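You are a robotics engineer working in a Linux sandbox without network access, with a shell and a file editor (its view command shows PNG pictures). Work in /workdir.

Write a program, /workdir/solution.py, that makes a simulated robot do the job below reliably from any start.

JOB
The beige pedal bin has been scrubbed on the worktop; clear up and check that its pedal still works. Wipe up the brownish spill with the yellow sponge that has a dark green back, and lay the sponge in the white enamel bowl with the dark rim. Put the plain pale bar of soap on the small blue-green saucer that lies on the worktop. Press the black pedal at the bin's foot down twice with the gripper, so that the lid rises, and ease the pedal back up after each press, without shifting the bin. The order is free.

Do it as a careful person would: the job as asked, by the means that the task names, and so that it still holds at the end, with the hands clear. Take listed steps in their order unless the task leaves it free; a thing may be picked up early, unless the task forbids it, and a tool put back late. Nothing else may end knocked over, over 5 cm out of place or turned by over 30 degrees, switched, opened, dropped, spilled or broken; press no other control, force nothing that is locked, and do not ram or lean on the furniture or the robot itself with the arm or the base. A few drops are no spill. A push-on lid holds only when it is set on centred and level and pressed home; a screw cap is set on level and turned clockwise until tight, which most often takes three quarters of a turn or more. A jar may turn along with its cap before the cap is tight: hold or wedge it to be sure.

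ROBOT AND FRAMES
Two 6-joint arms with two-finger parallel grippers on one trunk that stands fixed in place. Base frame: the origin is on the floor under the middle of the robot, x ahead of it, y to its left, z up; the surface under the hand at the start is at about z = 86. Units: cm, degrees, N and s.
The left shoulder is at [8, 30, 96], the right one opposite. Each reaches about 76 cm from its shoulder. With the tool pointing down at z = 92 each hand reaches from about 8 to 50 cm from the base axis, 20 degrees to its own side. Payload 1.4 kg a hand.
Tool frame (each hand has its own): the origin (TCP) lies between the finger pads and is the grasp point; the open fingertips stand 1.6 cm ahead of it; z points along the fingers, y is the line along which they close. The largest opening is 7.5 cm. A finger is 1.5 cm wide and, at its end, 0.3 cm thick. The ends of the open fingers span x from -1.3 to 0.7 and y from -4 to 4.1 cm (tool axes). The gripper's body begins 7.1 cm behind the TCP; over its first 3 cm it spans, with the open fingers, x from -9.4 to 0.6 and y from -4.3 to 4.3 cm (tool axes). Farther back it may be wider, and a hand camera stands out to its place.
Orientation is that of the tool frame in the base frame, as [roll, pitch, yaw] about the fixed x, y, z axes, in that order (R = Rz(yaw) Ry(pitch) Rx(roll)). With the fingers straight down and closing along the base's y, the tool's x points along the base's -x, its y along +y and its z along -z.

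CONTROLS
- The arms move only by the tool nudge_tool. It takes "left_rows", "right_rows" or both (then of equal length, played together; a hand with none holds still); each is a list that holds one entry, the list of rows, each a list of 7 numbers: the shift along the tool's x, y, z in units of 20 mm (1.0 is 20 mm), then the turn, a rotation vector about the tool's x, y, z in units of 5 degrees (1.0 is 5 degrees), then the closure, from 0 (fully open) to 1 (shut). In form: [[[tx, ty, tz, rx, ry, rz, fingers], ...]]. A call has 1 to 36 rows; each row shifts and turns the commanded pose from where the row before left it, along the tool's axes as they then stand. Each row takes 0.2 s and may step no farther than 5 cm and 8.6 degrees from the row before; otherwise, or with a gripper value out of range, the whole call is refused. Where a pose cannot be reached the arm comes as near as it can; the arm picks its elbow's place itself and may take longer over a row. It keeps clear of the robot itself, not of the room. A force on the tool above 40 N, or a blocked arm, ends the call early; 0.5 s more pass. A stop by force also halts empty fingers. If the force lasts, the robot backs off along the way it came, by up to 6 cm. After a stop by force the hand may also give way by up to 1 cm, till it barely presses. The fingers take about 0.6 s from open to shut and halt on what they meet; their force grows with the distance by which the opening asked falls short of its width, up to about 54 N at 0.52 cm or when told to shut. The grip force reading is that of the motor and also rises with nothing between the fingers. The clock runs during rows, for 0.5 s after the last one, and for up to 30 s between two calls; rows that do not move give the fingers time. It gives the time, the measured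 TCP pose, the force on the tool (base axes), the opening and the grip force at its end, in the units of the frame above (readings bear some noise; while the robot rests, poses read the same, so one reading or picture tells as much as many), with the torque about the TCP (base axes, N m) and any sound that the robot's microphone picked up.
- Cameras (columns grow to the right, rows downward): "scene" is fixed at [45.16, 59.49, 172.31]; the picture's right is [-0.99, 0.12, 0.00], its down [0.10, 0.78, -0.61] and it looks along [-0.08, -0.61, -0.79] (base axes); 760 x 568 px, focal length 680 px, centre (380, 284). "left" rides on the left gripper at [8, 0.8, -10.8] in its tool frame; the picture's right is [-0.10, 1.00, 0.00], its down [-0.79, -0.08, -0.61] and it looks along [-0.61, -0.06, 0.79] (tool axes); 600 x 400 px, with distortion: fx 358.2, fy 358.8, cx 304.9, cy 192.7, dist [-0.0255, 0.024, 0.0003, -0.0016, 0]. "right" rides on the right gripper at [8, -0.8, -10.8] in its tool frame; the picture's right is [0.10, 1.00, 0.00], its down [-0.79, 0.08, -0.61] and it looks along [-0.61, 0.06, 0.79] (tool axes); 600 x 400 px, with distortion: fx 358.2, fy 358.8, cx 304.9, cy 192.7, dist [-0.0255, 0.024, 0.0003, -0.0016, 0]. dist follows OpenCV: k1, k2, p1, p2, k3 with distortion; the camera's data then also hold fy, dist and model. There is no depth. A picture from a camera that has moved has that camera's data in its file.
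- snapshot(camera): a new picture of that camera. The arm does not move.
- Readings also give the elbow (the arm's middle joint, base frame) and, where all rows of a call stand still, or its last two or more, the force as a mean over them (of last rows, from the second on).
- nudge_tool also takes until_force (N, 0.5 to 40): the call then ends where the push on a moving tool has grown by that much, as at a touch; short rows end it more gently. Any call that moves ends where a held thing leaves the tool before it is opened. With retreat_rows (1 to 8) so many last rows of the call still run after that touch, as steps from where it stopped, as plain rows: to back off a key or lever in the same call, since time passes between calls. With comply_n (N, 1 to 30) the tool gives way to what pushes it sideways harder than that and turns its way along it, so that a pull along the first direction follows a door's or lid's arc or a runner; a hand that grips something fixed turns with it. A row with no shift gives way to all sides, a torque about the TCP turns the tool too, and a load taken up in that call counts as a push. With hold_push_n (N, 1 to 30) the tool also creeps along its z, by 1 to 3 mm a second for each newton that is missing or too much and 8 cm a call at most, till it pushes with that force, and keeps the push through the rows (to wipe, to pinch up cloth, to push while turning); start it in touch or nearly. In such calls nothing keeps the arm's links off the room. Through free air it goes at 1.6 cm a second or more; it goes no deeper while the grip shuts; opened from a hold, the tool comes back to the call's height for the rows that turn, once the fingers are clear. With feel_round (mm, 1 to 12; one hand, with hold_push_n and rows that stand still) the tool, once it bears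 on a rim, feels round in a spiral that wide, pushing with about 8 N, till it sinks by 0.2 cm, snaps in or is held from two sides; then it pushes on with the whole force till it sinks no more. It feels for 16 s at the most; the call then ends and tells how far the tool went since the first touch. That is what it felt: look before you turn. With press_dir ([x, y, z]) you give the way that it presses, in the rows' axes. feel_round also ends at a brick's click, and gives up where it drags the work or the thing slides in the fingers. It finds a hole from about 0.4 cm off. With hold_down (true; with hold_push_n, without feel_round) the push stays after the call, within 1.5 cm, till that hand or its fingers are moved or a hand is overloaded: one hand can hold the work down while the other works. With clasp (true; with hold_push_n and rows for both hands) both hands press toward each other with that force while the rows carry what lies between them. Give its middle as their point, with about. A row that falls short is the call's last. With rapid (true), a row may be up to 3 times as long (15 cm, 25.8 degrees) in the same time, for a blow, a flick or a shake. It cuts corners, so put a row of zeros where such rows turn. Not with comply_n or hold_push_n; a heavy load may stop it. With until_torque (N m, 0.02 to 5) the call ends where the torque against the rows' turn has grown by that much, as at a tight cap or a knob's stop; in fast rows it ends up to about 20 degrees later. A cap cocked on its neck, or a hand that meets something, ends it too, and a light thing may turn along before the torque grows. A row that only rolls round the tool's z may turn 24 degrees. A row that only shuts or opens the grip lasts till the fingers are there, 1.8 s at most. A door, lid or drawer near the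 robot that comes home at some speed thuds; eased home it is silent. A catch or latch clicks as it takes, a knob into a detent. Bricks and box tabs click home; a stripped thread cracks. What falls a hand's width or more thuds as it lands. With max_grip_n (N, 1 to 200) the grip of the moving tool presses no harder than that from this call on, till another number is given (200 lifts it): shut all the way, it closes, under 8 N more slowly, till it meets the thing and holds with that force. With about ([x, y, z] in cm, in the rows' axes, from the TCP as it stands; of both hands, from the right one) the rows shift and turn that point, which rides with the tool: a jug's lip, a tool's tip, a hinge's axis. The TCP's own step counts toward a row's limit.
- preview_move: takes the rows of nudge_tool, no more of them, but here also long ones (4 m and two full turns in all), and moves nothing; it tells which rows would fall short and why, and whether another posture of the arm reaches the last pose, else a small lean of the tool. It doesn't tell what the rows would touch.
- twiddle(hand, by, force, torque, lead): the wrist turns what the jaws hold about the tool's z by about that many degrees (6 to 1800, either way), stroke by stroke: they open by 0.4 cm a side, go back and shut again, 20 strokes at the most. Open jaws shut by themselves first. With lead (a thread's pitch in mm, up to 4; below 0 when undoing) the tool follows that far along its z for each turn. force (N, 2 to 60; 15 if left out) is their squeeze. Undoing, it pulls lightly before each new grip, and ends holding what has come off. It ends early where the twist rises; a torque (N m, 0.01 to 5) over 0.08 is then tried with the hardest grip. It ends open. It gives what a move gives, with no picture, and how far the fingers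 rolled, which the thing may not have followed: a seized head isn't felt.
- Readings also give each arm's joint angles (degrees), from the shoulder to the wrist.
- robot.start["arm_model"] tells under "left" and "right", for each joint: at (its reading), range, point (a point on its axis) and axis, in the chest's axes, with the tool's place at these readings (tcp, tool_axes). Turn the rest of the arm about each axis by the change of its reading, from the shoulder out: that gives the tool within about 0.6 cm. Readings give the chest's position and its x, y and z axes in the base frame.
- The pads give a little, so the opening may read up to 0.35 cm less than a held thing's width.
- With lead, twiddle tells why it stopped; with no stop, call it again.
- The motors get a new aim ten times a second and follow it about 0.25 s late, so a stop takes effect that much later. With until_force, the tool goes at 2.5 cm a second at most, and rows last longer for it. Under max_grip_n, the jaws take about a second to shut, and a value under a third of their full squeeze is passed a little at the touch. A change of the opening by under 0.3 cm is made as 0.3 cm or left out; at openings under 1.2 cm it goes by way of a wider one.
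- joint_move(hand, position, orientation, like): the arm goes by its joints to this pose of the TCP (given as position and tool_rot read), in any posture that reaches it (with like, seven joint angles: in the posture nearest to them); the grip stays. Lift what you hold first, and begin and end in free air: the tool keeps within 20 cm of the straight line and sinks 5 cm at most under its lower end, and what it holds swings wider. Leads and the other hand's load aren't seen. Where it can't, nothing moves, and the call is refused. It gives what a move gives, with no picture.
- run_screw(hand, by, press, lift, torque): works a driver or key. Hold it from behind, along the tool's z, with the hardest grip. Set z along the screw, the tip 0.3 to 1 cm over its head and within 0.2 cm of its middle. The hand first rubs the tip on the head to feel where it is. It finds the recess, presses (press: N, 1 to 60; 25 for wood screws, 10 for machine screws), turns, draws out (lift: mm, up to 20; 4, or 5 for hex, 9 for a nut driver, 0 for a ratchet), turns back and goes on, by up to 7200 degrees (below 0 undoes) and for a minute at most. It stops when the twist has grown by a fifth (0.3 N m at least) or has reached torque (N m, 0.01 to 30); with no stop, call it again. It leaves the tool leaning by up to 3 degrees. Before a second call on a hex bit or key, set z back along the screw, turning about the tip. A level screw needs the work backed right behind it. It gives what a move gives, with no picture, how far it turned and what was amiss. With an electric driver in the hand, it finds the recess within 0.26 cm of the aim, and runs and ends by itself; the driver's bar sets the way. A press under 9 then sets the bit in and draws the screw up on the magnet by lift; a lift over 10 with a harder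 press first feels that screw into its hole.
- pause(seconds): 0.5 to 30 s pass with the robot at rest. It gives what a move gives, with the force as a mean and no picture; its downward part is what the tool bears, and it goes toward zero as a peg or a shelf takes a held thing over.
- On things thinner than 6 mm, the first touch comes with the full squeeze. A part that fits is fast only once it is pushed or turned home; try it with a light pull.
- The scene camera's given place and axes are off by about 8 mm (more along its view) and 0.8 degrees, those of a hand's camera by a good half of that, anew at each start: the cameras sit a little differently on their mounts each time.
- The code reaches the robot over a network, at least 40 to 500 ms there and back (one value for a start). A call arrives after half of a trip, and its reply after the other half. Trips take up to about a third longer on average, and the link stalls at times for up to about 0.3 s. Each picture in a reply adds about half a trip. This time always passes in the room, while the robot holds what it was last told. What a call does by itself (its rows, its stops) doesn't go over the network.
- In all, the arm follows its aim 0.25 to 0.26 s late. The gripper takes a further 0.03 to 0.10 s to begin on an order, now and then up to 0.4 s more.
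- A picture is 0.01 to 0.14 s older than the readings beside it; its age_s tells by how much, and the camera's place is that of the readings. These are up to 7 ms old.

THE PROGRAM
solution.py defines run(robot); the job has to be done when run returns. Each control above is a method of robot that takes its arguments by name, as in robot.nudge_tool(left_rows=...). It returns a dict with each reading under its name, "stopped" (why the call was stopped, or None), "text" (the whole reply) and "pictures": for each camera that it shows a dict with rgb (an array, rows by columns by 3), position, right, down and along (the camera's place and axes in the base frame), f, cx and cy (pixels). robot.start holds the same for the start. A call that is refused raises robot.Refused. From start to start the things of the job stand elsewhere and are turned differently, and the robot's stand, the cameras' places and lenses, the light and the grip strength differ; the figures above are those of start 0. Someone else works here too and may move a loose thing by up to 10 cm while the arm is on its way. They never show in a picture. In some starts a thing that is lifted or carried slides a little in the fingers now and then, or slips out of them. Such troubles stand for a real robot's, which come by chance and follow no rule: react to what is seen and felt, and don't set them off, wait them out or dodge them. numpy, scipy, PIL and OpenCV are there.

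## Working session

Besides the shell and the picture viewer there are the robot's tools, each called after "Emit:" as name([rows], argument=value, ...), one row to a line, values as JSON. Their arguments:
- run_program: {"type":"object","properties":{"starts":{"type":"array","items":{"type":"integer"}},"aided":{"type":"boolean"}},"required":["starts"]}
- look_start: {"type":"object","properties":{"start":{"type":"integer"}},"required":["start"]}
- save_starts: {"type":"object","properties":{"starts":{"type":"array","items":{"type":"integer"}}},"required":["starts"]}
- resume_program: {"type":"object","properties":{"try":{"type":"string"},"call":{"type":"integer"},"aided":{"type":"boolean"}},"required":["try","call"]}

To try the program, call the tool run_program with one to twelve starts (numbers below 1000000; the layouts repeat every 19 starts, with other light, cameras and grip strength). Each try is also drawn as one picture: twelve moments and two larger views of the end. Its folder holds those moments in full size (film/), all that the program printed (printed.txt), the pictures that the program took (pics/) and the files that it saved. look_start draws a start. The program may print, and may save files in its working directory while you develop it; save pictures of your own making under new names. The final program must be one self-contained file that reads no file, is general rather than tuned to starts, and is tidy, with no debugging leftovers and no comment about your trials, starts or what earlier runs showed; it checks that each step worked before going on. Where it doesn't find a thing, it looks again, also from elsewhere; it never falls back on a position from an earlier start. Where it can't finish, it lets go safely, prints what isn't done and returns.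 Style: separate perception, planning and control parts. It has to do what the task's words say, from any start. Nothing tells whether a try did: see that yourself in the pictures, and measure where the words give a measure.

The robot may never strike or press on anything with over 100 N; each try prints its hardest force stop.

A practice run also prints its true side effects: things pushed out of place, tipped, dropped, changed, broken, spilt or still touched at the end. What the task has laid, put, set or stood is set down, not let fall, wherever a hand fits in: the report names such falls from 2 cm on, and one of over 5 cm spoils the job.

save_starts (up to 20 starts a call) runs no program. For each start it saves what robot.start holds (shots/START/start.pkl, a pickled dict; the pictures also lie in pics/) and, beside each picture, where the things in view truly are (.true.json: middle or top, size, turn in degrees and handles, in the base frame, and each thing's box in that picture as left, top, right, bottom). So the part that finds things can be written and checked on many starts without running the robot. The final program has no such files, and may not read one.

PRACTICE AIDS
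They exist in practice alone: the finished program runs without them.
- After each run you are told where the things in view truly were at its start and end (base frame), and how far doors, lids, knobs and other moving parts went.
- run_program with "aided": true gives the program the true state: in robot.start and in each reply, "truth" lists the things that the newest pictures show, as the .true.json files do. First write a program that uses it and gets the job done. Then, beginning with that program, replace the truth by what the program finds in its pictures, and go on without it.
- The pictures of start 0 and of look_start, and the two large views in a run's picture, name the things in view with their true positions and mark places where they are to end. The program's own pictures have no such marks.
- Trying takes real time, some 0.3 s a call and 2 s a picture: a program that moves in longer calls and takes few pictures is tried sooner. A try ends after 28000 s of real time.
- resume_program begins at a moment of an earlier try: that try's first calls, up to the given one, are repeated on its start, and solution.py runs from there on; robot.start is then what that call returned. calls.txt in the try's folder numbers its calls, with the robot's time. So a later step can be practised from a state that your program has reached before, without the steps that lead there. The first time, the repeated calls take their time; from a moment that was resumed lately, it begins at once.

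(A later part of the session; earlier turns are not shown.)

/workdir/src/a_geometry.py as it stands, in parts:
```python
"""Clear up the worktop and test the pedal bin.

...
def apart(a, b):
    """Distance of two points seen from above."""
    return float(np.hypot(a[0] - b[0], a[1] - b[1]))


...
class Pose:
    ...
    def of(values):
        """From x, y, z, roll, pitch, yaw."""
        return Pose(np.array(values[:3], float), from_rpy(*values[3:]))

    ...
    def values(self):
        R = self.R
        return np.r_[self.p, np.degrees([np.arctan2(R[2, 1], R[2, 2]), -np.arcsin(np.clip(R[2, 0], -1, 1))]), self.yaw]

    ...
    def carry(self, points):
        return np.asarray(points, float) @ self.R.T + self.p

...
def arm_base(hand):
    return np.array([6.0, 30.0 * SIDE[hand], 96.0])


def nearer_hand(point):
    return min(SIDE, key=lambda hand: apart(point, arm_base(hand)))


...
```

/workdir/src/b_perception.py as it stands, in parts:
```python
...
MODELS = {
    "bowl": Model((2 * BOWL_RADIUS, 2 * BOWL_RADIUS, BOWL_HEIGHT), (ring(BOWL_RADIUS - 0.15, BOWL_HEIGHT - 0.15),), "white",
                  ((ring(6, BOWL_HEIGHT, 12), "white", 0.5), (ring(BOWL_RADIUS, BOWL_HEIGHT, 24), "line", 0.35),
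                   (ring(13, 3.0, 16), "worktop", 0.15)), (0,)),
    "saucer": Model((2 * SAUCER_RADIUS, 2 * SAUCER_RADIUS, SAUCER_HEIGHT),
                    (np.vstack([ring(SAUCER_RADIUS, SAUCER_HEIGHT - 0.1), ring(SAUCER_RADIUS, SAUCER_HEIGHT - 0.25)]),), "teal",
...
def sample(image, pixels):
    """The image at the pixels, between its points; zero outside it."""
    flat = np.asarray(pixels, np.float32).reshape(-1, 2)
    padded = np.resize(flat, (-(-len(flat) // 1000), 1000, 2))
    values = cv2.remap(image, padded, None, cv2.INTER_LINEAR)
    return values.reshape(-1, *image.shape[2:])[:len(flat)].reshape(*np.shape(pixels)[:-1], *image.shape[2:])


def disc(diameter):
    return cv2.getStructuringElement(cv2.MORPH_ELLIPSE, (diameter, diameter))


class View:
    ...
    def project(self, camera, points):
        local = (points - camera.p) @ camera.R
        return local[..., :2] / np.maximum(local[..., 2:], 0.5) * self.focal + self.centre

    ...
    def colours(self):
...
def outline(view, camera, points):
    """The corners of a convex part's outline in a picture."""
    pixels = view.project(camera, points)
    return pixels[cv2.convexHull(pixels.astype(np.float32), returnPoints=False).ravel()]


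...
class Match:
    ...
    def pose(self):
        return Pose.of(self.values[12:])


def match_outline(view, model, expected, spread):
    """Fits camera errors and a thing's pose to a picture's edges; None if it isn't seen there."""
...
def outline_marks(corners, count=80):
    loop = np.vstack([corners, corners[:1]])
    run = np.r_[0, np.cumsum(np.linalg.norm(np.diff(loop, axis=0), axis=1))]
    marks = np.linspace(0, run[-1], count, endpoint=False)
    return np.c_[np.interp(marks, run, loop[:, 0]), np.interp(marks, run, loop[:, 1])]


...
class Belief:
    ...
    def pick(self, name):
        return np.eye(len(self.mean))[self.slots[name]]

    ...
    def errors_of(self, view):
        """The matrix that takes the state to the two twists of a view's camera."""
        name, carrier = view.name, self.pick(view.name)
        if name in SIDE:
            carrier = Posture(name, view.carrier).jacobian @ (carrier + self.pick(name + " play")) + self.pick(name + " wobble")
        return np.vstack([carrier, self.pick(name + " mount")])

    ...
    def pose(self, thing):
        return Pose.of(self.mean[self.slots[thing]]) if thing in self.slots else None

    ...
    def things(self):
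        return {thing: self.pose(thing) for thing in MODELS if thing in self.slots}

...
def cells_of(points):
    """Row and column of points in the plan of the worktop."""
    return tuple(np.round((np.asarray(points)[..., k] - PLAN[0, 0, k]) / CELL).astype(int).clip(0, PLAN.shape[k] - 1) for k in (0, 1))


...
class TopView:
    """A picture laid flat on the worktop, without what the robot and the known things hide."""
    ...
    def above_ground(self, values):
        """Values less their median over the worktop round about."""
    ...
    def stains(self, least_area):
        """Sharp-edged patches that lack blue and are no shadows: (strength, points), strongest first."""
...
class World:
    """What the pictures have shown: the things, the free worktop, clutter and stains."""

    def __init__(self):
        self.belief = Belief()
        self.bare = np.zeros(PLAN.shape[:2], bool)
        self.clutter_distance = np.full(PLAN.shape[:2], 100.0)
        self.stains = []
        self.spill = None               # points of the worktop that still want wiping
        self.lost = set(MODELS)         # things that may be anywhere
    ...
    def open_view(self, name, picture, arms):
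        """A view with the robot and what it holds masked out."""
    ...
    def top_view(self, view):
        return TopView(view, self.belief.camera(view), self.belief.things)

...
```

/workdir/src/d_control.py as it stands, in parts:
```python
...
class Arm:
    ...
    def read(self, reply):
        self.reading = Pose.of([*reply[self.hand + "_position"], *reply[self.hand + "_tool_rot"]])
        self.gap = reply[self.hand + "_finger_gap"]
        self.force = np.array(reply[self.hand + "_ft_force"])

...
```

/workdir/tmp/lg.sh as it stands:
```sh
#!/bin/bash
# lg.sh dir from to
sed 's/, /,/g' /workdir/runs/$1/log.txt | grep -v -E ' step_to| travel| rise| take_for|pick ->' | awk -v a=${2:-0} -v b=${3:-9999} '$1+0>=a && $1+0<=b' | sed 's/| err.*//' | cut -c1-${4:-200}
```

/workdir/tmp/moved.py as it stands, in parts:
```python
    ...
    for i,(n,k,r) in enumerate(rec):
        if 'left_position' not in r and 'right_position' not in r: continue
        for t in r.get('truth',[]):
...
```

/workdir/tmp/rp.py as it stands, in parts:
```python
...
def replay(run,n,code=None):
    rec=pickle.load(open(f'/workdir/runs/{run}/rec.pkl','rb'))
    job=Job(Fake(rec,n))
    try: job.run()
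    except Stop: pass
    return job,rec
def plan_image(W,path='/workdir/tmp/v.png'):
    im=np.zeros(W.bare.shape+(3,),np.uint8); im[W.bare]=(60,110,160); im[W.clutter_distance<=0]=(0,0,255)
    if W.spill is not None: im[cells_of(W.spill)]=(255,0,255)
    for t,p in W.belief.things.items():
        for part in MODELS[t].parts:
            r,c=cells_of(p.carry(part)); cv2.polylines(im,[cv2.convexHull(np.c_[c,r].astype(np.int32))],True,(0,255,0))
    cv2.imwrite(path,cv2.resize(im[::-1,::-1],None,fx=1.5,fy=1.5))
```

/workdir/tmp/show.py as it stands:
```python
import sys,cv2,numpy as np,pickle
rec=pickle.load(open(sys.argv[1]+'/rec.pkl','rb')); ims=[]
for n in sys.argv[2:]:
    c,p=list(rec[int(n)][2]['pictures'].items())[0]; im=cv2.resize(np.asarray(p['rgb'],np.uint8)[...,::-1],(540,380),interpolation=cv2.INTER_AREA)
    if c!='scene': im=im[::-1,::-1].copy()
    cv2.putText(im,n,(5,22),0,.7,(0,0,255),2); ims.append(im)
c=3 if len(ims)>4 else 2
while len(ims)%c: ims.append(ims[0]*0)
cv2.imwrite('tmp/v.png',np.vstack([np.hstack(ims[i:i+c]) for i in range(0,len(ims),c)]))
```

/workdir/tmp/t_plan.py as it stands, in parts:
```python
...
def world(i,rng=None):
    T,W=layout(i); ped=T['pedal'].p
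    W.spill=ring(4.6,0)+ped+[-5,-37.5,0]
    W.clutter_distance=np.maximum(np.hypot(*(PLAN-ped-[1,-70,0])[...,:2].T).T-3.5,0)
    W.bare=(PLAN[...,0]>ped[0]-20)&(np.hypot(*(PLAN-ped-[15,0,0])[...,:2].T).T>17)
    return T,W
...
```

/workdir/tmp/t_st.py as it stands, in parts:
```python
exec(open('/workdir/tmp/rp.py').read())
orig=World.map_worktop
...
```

View /workdir/runs/029_start13/film.png

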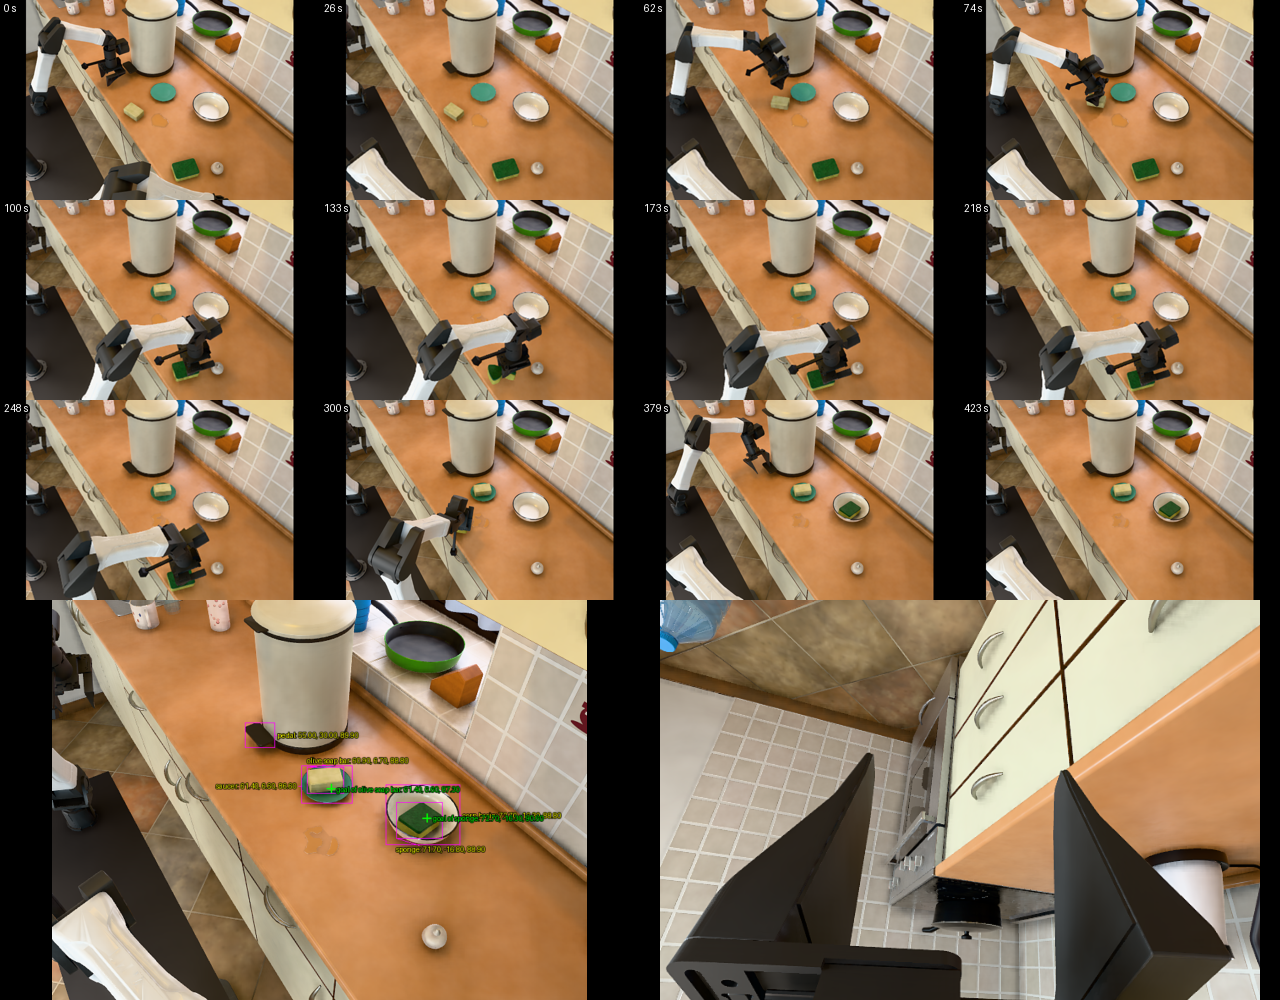

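```bash
cd /workdir; grep -h likeliest runs/029_start13/log.txt | cut -c1-900; cat > tmp/ends.py <<'P'
# first and last film frame round the true spill for each run
import sys,glob,pickle,cv2,numpy as np
ims=[]
for d in sorted(glob.glob(sys.argv[1]),key=lambda s:int(s.split('start')[1])):
    fs=sorted(glob.glob(d+'/film/*.png')); a,b=cv2.imread(fs[1]),cv2.imread(fs[-1])
    import json
    j=json.load(open(sorted(glob.glob(d+'/pics/*scene.json'))[0]))
    st=int(d.split('start')[1])%19
    T={t['name']:t for t in pickle.load(open(f'shots/{st}/start.pkl','rb')).get('truth',[])} or {t['name']:t for f in glob.glob(f'shots/{st}/pics/*.true.json') for t in (lambda x:x if isinstance(x,list) else x['things'])(json.load(open(f)))}
    p=np.array(T['pedal']['centre'] if 'pedal' in T else np.array(T['pedal bin']['centre'])-[15,0,0])*[1,1,0]+[6,-37,86]
    l=np.array([j['right'],j['down'],j['along']])@(p-j['position']); s=a.shape[1]/(2*j['cx']); u,v=((l[:2]/l[2]*j['f']+[j['cx'],j['cy']])*s).astype(int); r=int(30*j['f']/l[2]*s)
    c=lambda im:cv2.resize(cv2.copyMakeBorder(im,r,r,r,r,0)[v+r//4:v+2*r-r//4,u:u+2*r],(320,240),interpolation=cv2.INTER_CUBIC)
    im=c(b); cv2.putText(im,d.split('start')[1],(5,22),0,.7,(0,0,255),2); ims.append(im)
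while len(ims)%4: ims.append(ims[0]*0)
cv2.imwrite('tmp/v.png',np.vstack([np.hstack(ims[i:i+4]) for i in range(0,len(ims),4)]))
P
python3 tmp/ends.py 'runs/029_*'
```

```text
 35.5 likeliest_spill => ([37.0, 1.3, 86.0], 38.6875, [(1.7, [90.0, 3.0]), (1.4, [50.0, -6.0]), (0.7, [37.0, 1.0]), (0.4, [91.0, -39.0]), (1.7, [50.0, 21.0]), (1.0, [37.0, 1.0]), (0.9, [49.0, -7.0]), (1.0, [37.0, 1.0]), (0.7, [49.0, -7.0]), (0.4, [90.0, 3.0]), (0.9, [63.0, -13.0]), (0.8, [38.0, -0.0]), (1.0, [49.0, -7.0]), (0.6, [64.0, -13.0]), (0.6, [89.0, 7.0]), (0.6, [38.0, 0.0])])
```

View /workdir/tmp/v.png

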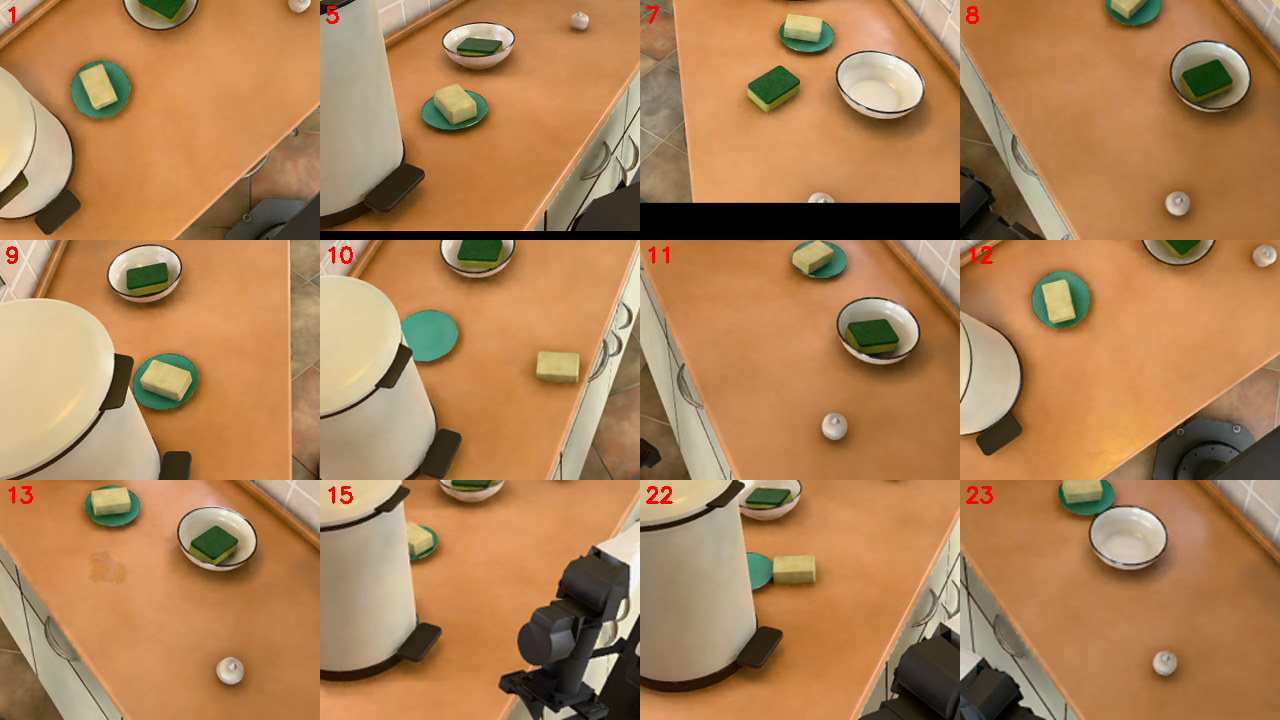

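```bash
cd /workdir; export OMP_NUM_THREADS=1; cat tmp/ld.py; cat > tmp/t_s13.py <<'P'
exec(open('/workdir/tmp/rp.py').read())
import sys
tops=[]
_o=World.map_worktop
def mw(s,views): 
    _o(s,views); tops.extend(s.top_view(v) for v in views); raise Stop
World.map_worktop=mw
job,rec=replay(sys.argv[1],40)
rows=[]
r0,c0=cells_of([30,-18]); r1,c1=cells_of([60,14])
for t in tops:
    if t.seen[r0:r1,c0:c1].mean()<0.2: continue
    rgb=(np.exp(t.tone)-0.02)[r0:r1,c0:c1,::-1]*255*t.seen[r0:r1,c0:c1,None]
    tint=t.above_ground(t.tone[...,2]-t.tone[...,0])[r0:r1,c0:c1]; sh=t.above_ground(t.tone[...,0])[r0:r1,c0:c1]; gr=t.above_ground(t.tone[...,1]-t.tone[...,0])[r0:r1,c0:c1]
    g=lambda x,k:np.dstack([(128+k*x).clip(0,255)]*3)
    rows.append(np.vstack([cv2.resize(im[::-1,::-1].astype(np.uint8),None,fx=2,fy=2) for im in (rgb,g(tint,400),g(sh,600),g(gr,1000))]))
cv2.imwrite('tmp/v.png',np.hstack(rows))
P
python3 tmp/t_s13.py 029_start13
```

```text
import pickle,numpy as np,sys
sys.path.insert(0,'/workdir')
src='\n'.join(open(f'/workdir/src/{n}.py').read() for n in ('a_geometry','b_perception','c_planning','d_control','e_job'))
exec(compile(src,'sol','exec'),globals())
np.set_printoptions(precision=2,suppress=True,linewidth=200)
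```

View /workdir/tmp/v.png

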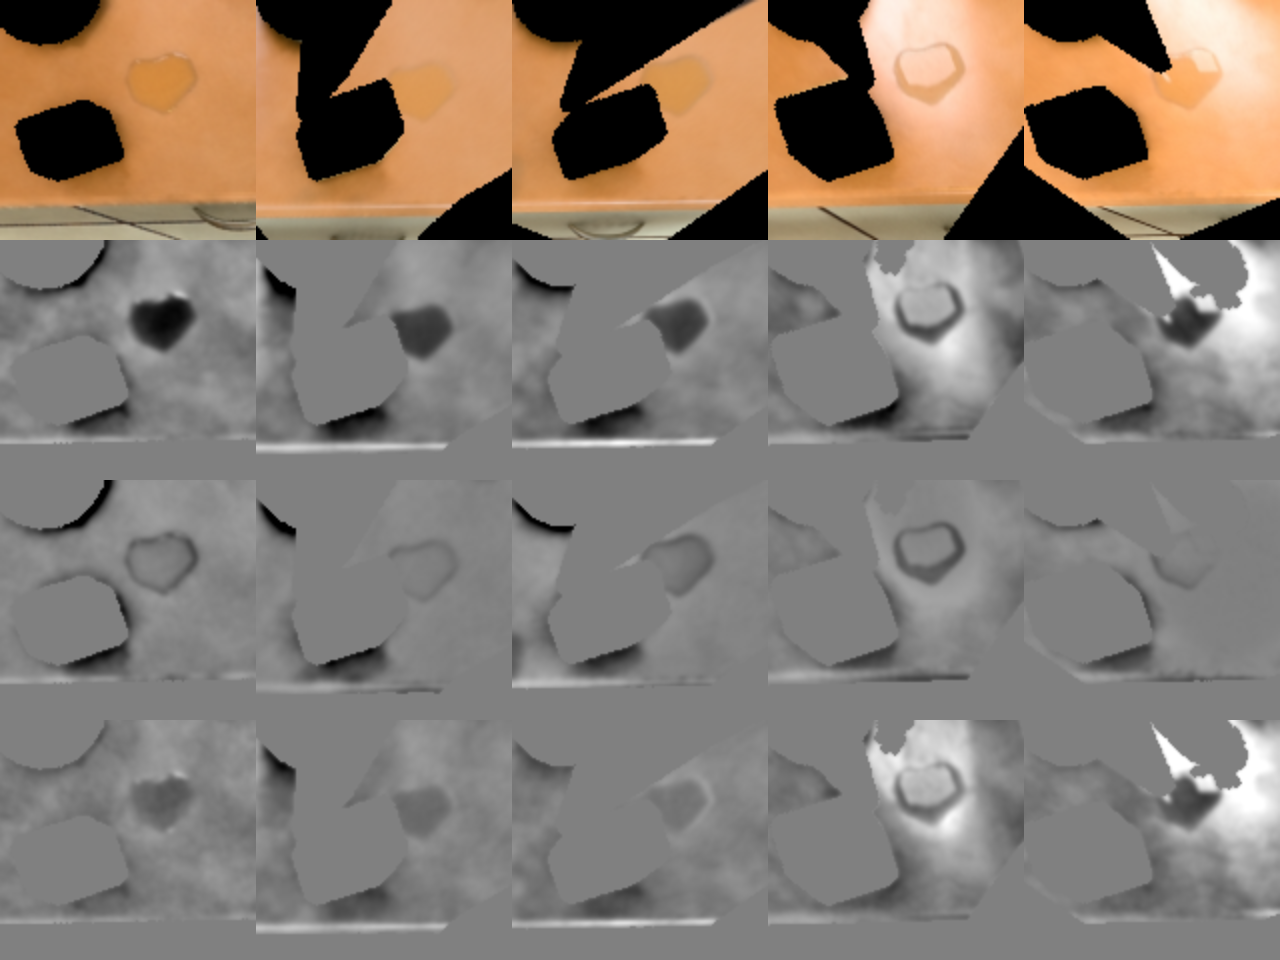

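```bash
cd /workdir; export OMP_NUM_THREADS=1; cat > tmp/dump_tops.py <<'P'
exec(open('/workdir/tmp/rp.py').read())
import sys,glob,os
_o=World.map_worktop
def mw(s,views): 
    tops.extend(s.top_view(v) for v in views); raise Stop
World.map_worktop=mw
for d in sorted(glob.glob('runs/0[123][0-9]_start*'))[int(sys.argv[1])::2]:
    name=d[5:]; tops=[]
    if os.path.exists(f'tmp/tops/{name}.pkl') or not os.path.exists(d+'/rec.pkl'): continue
    try: job,rec=replay(name,40)
    except Exception as e: print(name,'err',e); continue
    if not tops: print(name,'none'); continue
    p=job.belief.pose('pedal').p+[-5,-37,0]
    pickle.dump(([(t.seen,t.bare,t.tone.astype(np.float16)) for t in tops],p,{k:v.values for k,v in job.belief.things.items()}),open(f'tmp/tops/{name}.pkl','wb')); print(name,p)
P
mkdir -p tmp/tops; (python3 tmp/dump_tops.py 0 > tmp/o0.txt 2>&1 & python3 tmp/dump_tops.py 1 > tmp/o1.txt 2>&1; wait); cat tmp/o0.txt tmp/o1.txt | grep -v -E 'none|diverged' | cut -c1-100; ls tmp/tops | wc -l
```

```text
010_start14 [49.42 14.24 86.01]
Not done: the look over the worktop (the left arm was stopped: out of reach).
Not done: putting the soap on the saucer (the left arm was stopped: out of reach).
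Not done: the look over the worktop (the left arm didn't get where it was sent).
Not done: the look over the worktop (the left arm didn't get where it was sent).
Not done: the look over the worktop (the left arm didn't get where it was sent).
Not done: the look over the worktop (the left arm didn't get where it was sent).
Not done: the look over the worktop (the left arm didn't get where it was sent).
Not done: the look over the worktop (the left arm didn't get where it was sent).
025_start14 [49.37 14.31 86.01]
026_start0 [45.25 -7.16 86.  ]
Not done: the look over the worktop (the left arm didn't get where it was sent).
028_start3 [ 49.2  -17.53  85.99]
028_start6 [44.25  8.88 85.99]
029_start10 [49.01 -7.07 86.  ]
029_start12 [43.61 -1.57 86.01]
029_start15 [45.06 -1.7  86.  ]
029_start23 [50.36 -7.53 86.02]
029_start7 [49.77 -6.96 86.  ]
029_start9 [49.66 -7.19 86.01]
010_start17 [49.2  -7.49 86.  ]
Not done: the look over the worktop (the left arm didn't get where it was sent).
Not done: the look over the worktop (the left arm didn't get where it was sent).
Not done: the look over the worktop (the left arm didn't get where it was sent).
Not done: the look over the worktop (the left arm didn't get where it was sent).
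025_start0 [45.21 -7.14 86.  ]
025_start3 [ 49.44 -17.08  86.  ]
026_start14 [49.35 14.22 86.01]
028_start2 [50.21 -6.35 86.  ]
028_start4 [50.   -7.45 86.01]
029_start1 [45.14 -1.77 86.02]
029_start11 [ 50.14 -17.05  85.99]
029_start13 [49.14 -6.12 86.  ]
029_start22 [ 49.07 -16.87  85.97]
029_start5 [ 50.64 -11.76  86.02]
029_start8 [ 44.75 -22.39  86.  ]
23
```

```bash
cd /workdir; export OMP_NUM_THREADS=1; cat > tmp/t_feat.py <<'P'
exec(open('/workdir/tmp/ld.py').read())
import glob
rows=[]
for f in sorted(glob.glob('tmp/tops/*.pkl')):
    tops,p,things=pickle.load(open(f,'rb'))
    if f[9:12] in('010','025'): continue
    for vi,(seen,bare,tone) in enumerate(tops):
        t=TopView.__new__(TopView); t.seen,t.bare,t.tone=seen,bare,tone.astype(np.float32)
        tint=t.above_ground(t.tone[...,2]-t.tone[...,0]); shade=t.above_ground(t.tone[...,0])
        raw=cv2.GaussianBlur(t.tone[...,2]-t.tone[...,0],(0,0),1); gy,gx=np.gradient(raw); G=np.hypot(gx,gy)
        for s,pts in t.stains(10):
            if apart(pts[0],arm_base(nearer_hand(pts[0])))>64: continue
            m=np.zeros(seen.shape,bool); m[cells_of(pts)]=True; patch=ndimage.binary_erosion(m,iterations=2)
            inward=ndimage.binary_erosion(patch,iterations=1); outward=ndimage.binary_dilation(patch,iterations=4)&~ndimage.binary_dilation(patch,iterations=1)
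            valid=ndimage.binary_erosion(bare,iterations=3)
            edge=patch&~inward&valid
            sharp=np.median(ndimage.maximum_filter(G*valid,5)[edge]) if edge.any() else 0
            rows.append((apart(pts.mean(0),p)<3.5,s,patch.sum()/16,np.median(shade[inward]),np.median(tint[inward]),bare[outward].mean(),sharp,ndimage.distance_transform_edt(patch).max()/4,f[9:-4],vi,pts.mean(0)[:2].round()))
pickle.dump(rows,open('tmp/feat.pkl','wb'))
A=np.array([r[:8] for r in rows],float)
for lab in (1,0):
    print('true' if lab else 'false',(A[:,0]==lab).sum())
    for j,n in enumerate('strength area shade tint bare sharp inradius'.split(),1): print(' ',n,np.percentile(A[A[:,0]==lab,j],[0,5,25,50,75,95,100]).round(3).tolist())
P
python3 tmp/t_feat.py
```

```text
true 84
  strength [0.516, 0.667, 0.87, 1.059, 1.25, 1.554, 1.706]
  area [12.125, 17.625, 24.906, 30.688, 36.766, 41.141, 43.75]
  shade [-0.115, -0.075, -0.051, -0.031, -0.008, 0.003, 0.011]
  tint [-0.34, -0.308, -0.232, -0.204, -0.172, -0.141, -0.122]
  bare [0.773, 0.84, 0.939, 1.0, 1.0, 1.0, 1.0]
  sharp [0.038, 0.049, 0.058, 0.065, 0.072, 0.094, 0.103]
  inradius [1.414, 1.503, 2.132, 2.512, 2.795, 3.009, 3.021]
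false 89
  strength [0.344, 0.374, 0.463, 0.608, 0.85, 1.366, 1.709]
  area [10.062, 10.55, 12.562, 18.25, 25.25, 52.612, 61.812]
  shade [-0.134, -0.122, -0.099, -0.063, -0.034, -0.003, 0.047]
  tint [-0.362, -0.231, -0.19, -0.168, -0.156, -0.14, -0.126]
  bare [0.609, 0.682, 0.755, 0.799, 0.876, 1.0, 1.0]
  sharp [0.019, 0.022, 0.032, 0.039, 0.056, 0.1, 0.165]
  inradius [0.791, 1.0, 1.25, 1.458, 1.768, 2.53, 3.01]
```

```bash
cd /workdir; cat > tmp/t_feat2.py <<'P'
import pickle,numpy as np
rows=pickle.load(open('tmp/feat.pkl','rb'))
def ev(name,f):
    out=[]
    for run in sorted({r[8] for r in rows}):
        R=[r for r in rows if r[8]==run]; t=sum(f(*r[1:8]) for r in R if r[0])
        F=[r for r in R if not r[0]]; b=max([sum(f(*o[1:8]) for o in F if np.linalg.norm(o[10]-r[10])<4) for r in F]+[1e-9])
        out.append((round(b/t,2),round(t,2),round(b,2)))
    print(name,'worst ratios',sorted(out)[::-1][:5],'min true',min(o[1] for o in out),'max false',max(o[2] for o in out))
ev('old',lambda s,a,sh,t,b,k,r:s)
ev('k*r',lambda s,a,sh,t,b,k,r:k*r*10)
ev('k*r2',lambda s,a,sh,t,b,k,r:k*r*r*3)
ev('k*r2*b',lambda s,a,sh,t,b,k,r:k*r*r*3*(b-0.6)/0.4)
ev('(k-.03)*r2*b',lambda s,a,sh,t,b,k,r:np.clip(k-0.03,0,0.04)*r*r*5*(b-0.6)/0.4)
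ev('(k-.03)*r*b',lambda s,a,sh,t,b,k,r:np.clip(k-0.03,0,0.04)*r*12*(b-0.6)/0.4)
ev('(k-.03)*r*b*sh',lambda s,a,sh,t,b,k,r:np.clip(k-0.03,0,0.04)*r*12*(b-0.6)/0.4*np.clip(1.4+10*sh,0,1))
for r in sorted([r for r in rows if not r[0]],key=lambda r:-np.clip(r[6]-0.03,0,0.04)*r[7]*(r[5]-0.6))[:10]: print(np.round(r[1:8],2),r[8:])
P
python3 tmp/t_feat2.py
```

```text
old worst ratios [(np.float64(1.01), np.float64(4.05), np.float64(4.11)), (np.float64(0.49), np.float64(4.5), np.float64(2.19)), (np.float64(0.47), np.float64(4.74), np.float64(2.22)), (np.float64(0.45), np.float64(3.48), np.float64(1.56)), (np.float64(0.38), np.float64(4.58), np.float64(1.75))] min true 3.38 max false 4.11
k*r worst ratios [(np.float64(0.72), np.float64(6.59), np.float64(4.74)), (np.float64(0.52), np.float64(5.52), np.float64(2.88)), (np.float64(0.41), np.float64(6.46), np.float64(2.62)), (np.float64(0.31), np.float64(7.85), np.float64(2.4)), (np.float64(0.31), np.float64(5.5), np.float64(1.69))] min true 5.5 max false 4.74
k*r2 worst ratios [(np.float64(0.44), np.float64(5.08), np.float64(2.24)), (np.float64(0.38), np.float64(4.01), np.float64(1.51)), (np.float64(0.35), np.float64(5.3), np.float64(1.83)), (np.float64(0.29), np.float64(4.62), np.float64(1.35)), (np.float64(0.28), np.float64(6.35), np.float64(1.78))] min true 3.93 max false 2.24
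k*r2*b worst ratios [(np.float64(0.31), np.float64(4.21), np.float64(1.32)), (np.float64(0.23), np.float64(4.54), np.float64(1.04)), (np.float64(0.23), np.float64(4.28), np.float64(0.99)), (np.float64(0.18), np.float64(5.88), np.float64(1.07)), (np.float64(0.14), np.float64(3.8), np.float64(0.54))] min true 3.49 max false 1.32
(k-.03)*r2*b worst ratios [(np.float64(0.24), np.float64(3.59), np.float64(0.86)), (np.float64(0.19), np.float64(3.6), np.float64(0.7)), (np.float64(0.17), np.float64(3.55), np.float64(0.6)), (np.float64(0.14), np.float64(5.09), np.float64(0.73)), (np.float64(0.1), np.float64(2.8), np.float64(0.29))] min true 2.8 max false 0.86
(k-.03)*r*b worst ratios [(np.float64(0.28), np.float64(3.3), np.float64(0.93)), (np.float64(0.27), np.float64(3.47), np.float64(0.93)), (np.float64(0.21), np.float64(3.78), np.float64(0.78)), (np.float64(0.15), np.float64(2.81), np.float64(0.43)), (np.float64(0.13), np.float64(4.99), np.float64(0.66))] min true 2.81 max false 0.93
(k-.03)*r*b*sh worst ratios [(np.float64(0.24), np.float64(3.35), np.float64(0.82)), (np.float64(0.21), np.float64(3.78), np.float64(0.78)), (np.float64(0.16), np.float64(2.76), np.float64(0.43)), (np.float64(0.14), np.float64(4.44), np.float64(0.62)), (np.float64(0.13), np.float64(3.3), np.float64(0.42))] min true 2.76 max false 0.82
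[ 0.74 29.81 -0.05 -0.24  1.    0.05  2.66] ('029_start5', 6, array([ 60., -19.]))
[ 6.100e-01  2.488e+01 -1.000e-02 -1.700e-01  1.000e+00  6.000e-02
  1.820e+00] ('029_start9', 6, array([ 58., -17.]))
[ 0.49 19.75 -0.07 -0.18  1.    0.05  2.  ] ('029_start1', 5, array([ 62., -10.]))
[ 1.250e+00  4.531e+01 -2.000e-02 -2.000e-01  9.200e-01  5.000e-02
  2.920e+00] ('028_start3', 6, array([ 67., -24.]))
[ 9.600e-01  3.931e+01 -3.000e-02 -1.600e-01  8.300e-01  8.000e-02
  1.950e+00] ('029_start5', 1, array([54., 17.]))
[ 9.700e-01  2.369e+01 -2.000e-02 -2.000e-01  8.400e-01  8.000e-02
  1.750e+00] ('029_start9', 0, array([37., 12.]))
[ 0.38 12.06 -0.06 -0.17  1.    0.06  1.46] ('026_start14', 5, array([61., -5.]))
[ 0.74 15.94  0.05 -0.19  0.83  0.07  1.6 ] ('029_start7', 0, array([ 37., -30.]))
[ 0.63 15.19 -0.06 -0.17  0.86  0.06  1.68] ('029_start8', 3, array([54., 26.]))
[ 0.45 16.25 -0.1  -0.17  0.93  0.06  1.35] ('029_start12', 0, array([ 53., -33.]))
```

```bash
cd /workdir; export OMP_NUM_THREADS=1; cat > tmp/t_rej.py <<'P'
exec(open('/workdir/tmp/rp.py').read())
run,n,thing=sys.argv[1],int(sys.argv[2]),sys.argv[3]
job,rec=replay(run,n-1)
cam,pic=list(rec[n][2]['pictures'].items())[0]
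view=job.world.open_view(cam,pic,job.arms); B=job.belief; model=MODELS[thing]
_j=judge_outline
def judge_outline(view,model,values,points,gate):
    camera,pose=view.camera(values),Pose.of(values[12:])
    for probes,colour,least in model.probes:
        px=view.project(camera,pose.carry(probes)); seen=sample(view.open,px)>0.99; print('  probe',colour,seen.sum(),sample(view.colours[colour],px[seen]).mean() if seen.any() else None,least)
    corners=outline(view,camera,pose.carry(model.parts[0]))
    inside=cv2.fillConvexPoly(np.zeros(view.open.shape,np.uint8),corners.clip(-5000,5000).round().astype(np.int32),1); inside=(cv2.erode(inside,disc(5))>0)&(view.open>0)
    print('  worktop inside',(view.colours["worktop"]*(view.lab[...,1]>11))[inside].mean(),'own',view.colours[model.colour][inside].mean(),'share',float((np.linalg.norm(outline_marks(corners)[:,None]-points,axis=2).min(axis=1)<gate).mean()))
    cv2.polylines(im,[corners.astype(np.int32)],True,(255,0,0),1)
    for p in points: cv2.circle(im,p.astype(int).tolist(),1,(0,0,255),-1)
    return _j(view,model,values,points,gate)
im=(view.rgb[...,::-1]*255*(0.6+0.4*view.open[...,None])).astype(np.uint8).copy()
M=np.vstack([B.errors_of(view),B.pick(thing)]); m=match_outline(view,model,M@B.mean,M@B.spread@M.T); print(m and (m.support,m.surprise))
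cv2.imwrite(sys.argv[4],np.hstack([im,np.dstack([view.colours[c]*255 for c in (model.probes[0][1],model.colour,'worktop')]).astype(np.uint8)])[::-1,::-1])
P
grep -B1 "isn't where" runs/029_start11/log.txt | cut -c1-80; python3 tmp/t_rej.py 029_start10 26 soap tmp/a.png & python3 tmp/t_rej.py 029_start7 70 sponge tmp/b.png; wait; python3 -c "
import cv2,numpy as np; cv2.imwrite('tmp/v.png',np.vstack([cv2.imread('tmp/a.png'),cv2.imread('tmp/b.png')]))"
```

```text
110.6 #68 look right []  | err  pedal[0.4, 0.1] bowl[0.6, 0.1] saucer[0.5, 0.2] 
110.6 TROUBLE the sponge isn't where it was
--
122.9 #78 look right ['bowl'] bowl[73.8, -34.0, 86.0, -1.6] | err  pedal[0.4, 0.
122.9 TROUBLE the sponge isn't where it was
  probe soap 16 0.45263672 0.5
  probe worktop 12 0.75 0.0
  worktop inside 0.0 own 0.90810907 share 0.4125
None
  probe green 16 0.3466797 0.5
  probe worktop 12 0.75 0.0
  worktop inside 0.0 own 0.75093436 share 0.225
None
```

View /workdir/tmp/v.png

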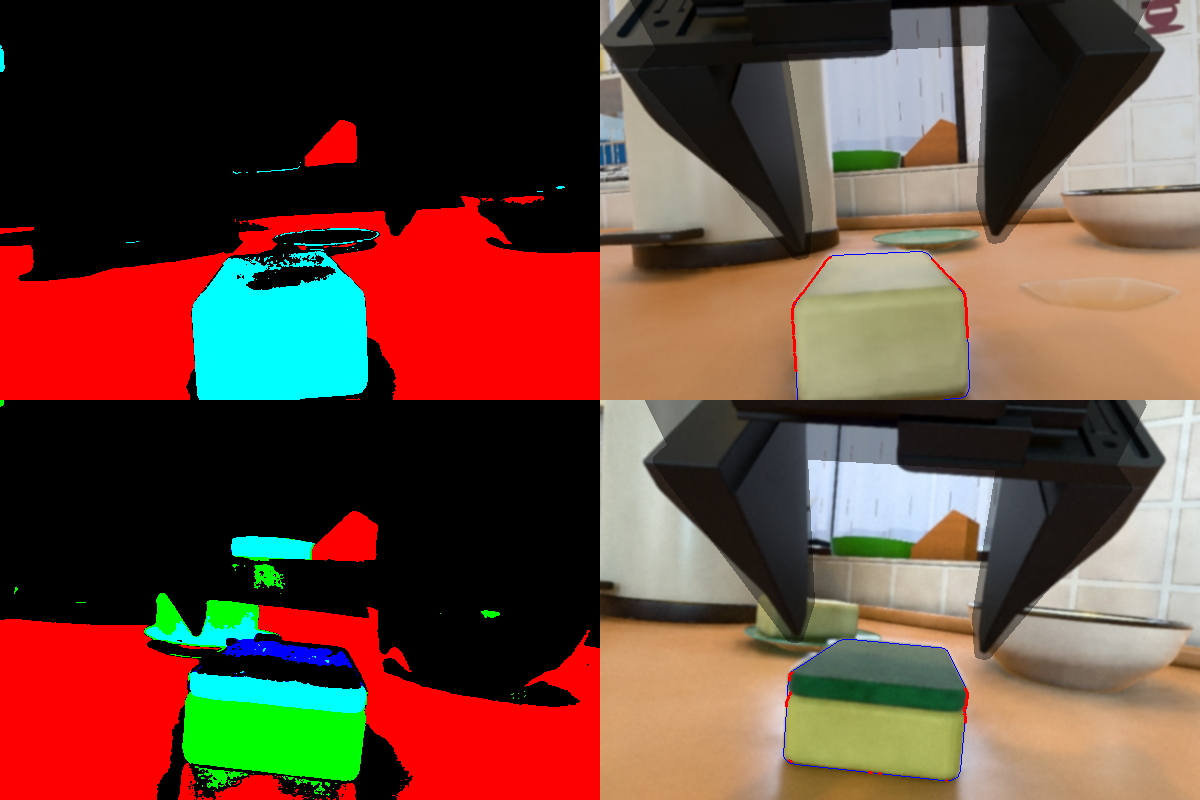

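```bash
cd /workdir; grep -E "leftovers|some of" runs/02[89]_*/log.txt | cut -c6-90; grep -E "line_up (left|right)" runs/029_*/log.txt | sed -E 's/runs.029_start([0-9]+).*thing=.(....)[a-z]*., hand=.(.)[a-z]*., tilt=([0-9]+), offset=([0-9.]+).*/\1 \2 \3 \4 \5/' | uniq | tr '\n' ';'
```

```text
028_start2/log.txt:113.0 leftovers => (0.0, np.float64(0.9))
028_start3/log.txt:103.8 leftovers => (0.0, np.float64(0.83))
028_start6/log.txt:136.8 leftovers => (0.0, np.float64(0.97))
029_start1/log.txt:117.7 leftovers => (0.0, np.float64(0.85))
029_start10/log.txt:327.1 leftovers => (0.0, np.float64(0.63))
029_start10/log.txt:327.1 leftovers => (9.75, np.float64(0.92))
029_start10/log.txt:327.1 TROUBLE some of the spill is left
029_start10/log.txt:376.7 leftovers => (0.0, np.float64(0.93))
029_start11/log.txt:104.3 leftovers => (0.0, np.float64(0.96))
029_start12/log.txt:110.8 leftovers => (0.0, np.float64(0.88))
029_start13/log.txt:286.8 leftovers => (0.0, np.float64(0.95))
029_start15/log.txt:148.6 leftovers => (0.0, np.float64(0.92))
029_start22/log.txt:103.6 leftovers => (0.0, np.float64(0.83))
029_start5/log.txt:117.1 leftovers => (0.0, np.float64(0.46))
029_start5/log.txt:117.1 leftovers => (0.0, np.float64(0.82))
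029_start7/log.txt:111.9 leftovers => (0.0, np.float64(0.89))
029_start8/log.txt:120.3 leftovers => (0.0, np.float64(0.92))
029_start9/log.txt:113.6 leftovers => (0.0, np.float64(0.87))
1 soap l 40 0;1 spon r 20 0;1 spon r 49 1.2;10 soap l 49 0;10 spon r 40 0;10 spon l 35 0;10 spon r 45 0;11 soap r 52 1.2;11 spon r 20 0;11 spon r 49 0;12 soap l 45 0;12 spon r 20 0;12 spon r 35 0;13 soap l 35 0;13 spon r 10 0;13 spon r 20 0;13 spon r 49 1.2;15 soap l 49 1.2;15 spon r 20 0;15 spon r 45 0;22 soap r 40 0;22 spon r 10 0;22 spon r 52 1.2;23 soap l 45 0;23 spon r 20 0;5 soap l 45 0;5 spon r 20 0;5 spon r 45 0;7 soap l 45 0;7 spon r 20 0;7 spon r 49 1.2;8 soap r 45 0;8 spon r 10 0;8 spon r 45 0;9 soap l 35 0;9 spon r 20 0;9 spon r 45 0;
```

```bash
cd /workdir; tmp/lg.sh 029_start10 270 330 150 | grep -v '  #' | tail -22; python3 tmp/show.py runs/029_start10 $(tmp/lg.sh 029_start10 320 330 | grep ' look ' | sed -E 's/.*#([0-9]+) .*/\1/' | tail -4)
```

```text
290.5 #153 look right ['bowl','saucer','sponge'] bowl[67.1,-18.6,86.0,4.7] saucer[69.1,5.3,86.1,-2.0] sponge[42.4,-23.6,86.0,-0.8] 
293.3 #156 look right ['bowl','sponge'] bowl[67.1,-18.6,86.0,4.7] sponge[42.4,-23.5,86.0,-0.8] 
293.3 line_up -> True
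293.3 pick right Grasp(hold=Hold(thing='sponge',hand='right',tilt=40,offset=0),bearing=-0.7816076053385892,lean=0)
302.1 lower right [45.1,-13.8,88.2]b-22t40 [43.8,-13.3,91.4]b-22t40
319.8 let_go right
324.0 #175 look right ['bowl','sponge'] bowl[67.1,-18.6,86.0,4.7] sponge[46.4,-13.8,86.1,-16.2] 
324.0 sponge_hangs_on => False
324.0 wipe -> right
324.0 spill_left right
324.0 look_toward . right
327.1 #177 look right ['bowl','saucer','soap','sponge'] bowl[67.2,-18.6,86.0,4.7] saucer[69.1,5.3,86.1,-2.0] soap[40.0,4.0,86.0,15.4] sponge[46.4,-13.
327.1 look_toward -> (. {'bowl','sponge','soap','saucer'})
327.1 leftovers => (0.0,np.float64(0.63))
327.1 #178 look scene ['bowl','pedal','saucer','soap','sponge'] bowl[67.2,-18.6,86.0,4.7] pedal[54.2,29.9,86.0,-0.5] saucer[69.1,5.3,86.1,-2.0] soap[4
327.1 leftovers => (9.75,np.float64(0.92))
327.1 spill_left -> .
327.1 TROUBLE some of the spill is left
327.1 recover
327.1 wipe_spill
327.1 find sponge
327.1 wipe .
```

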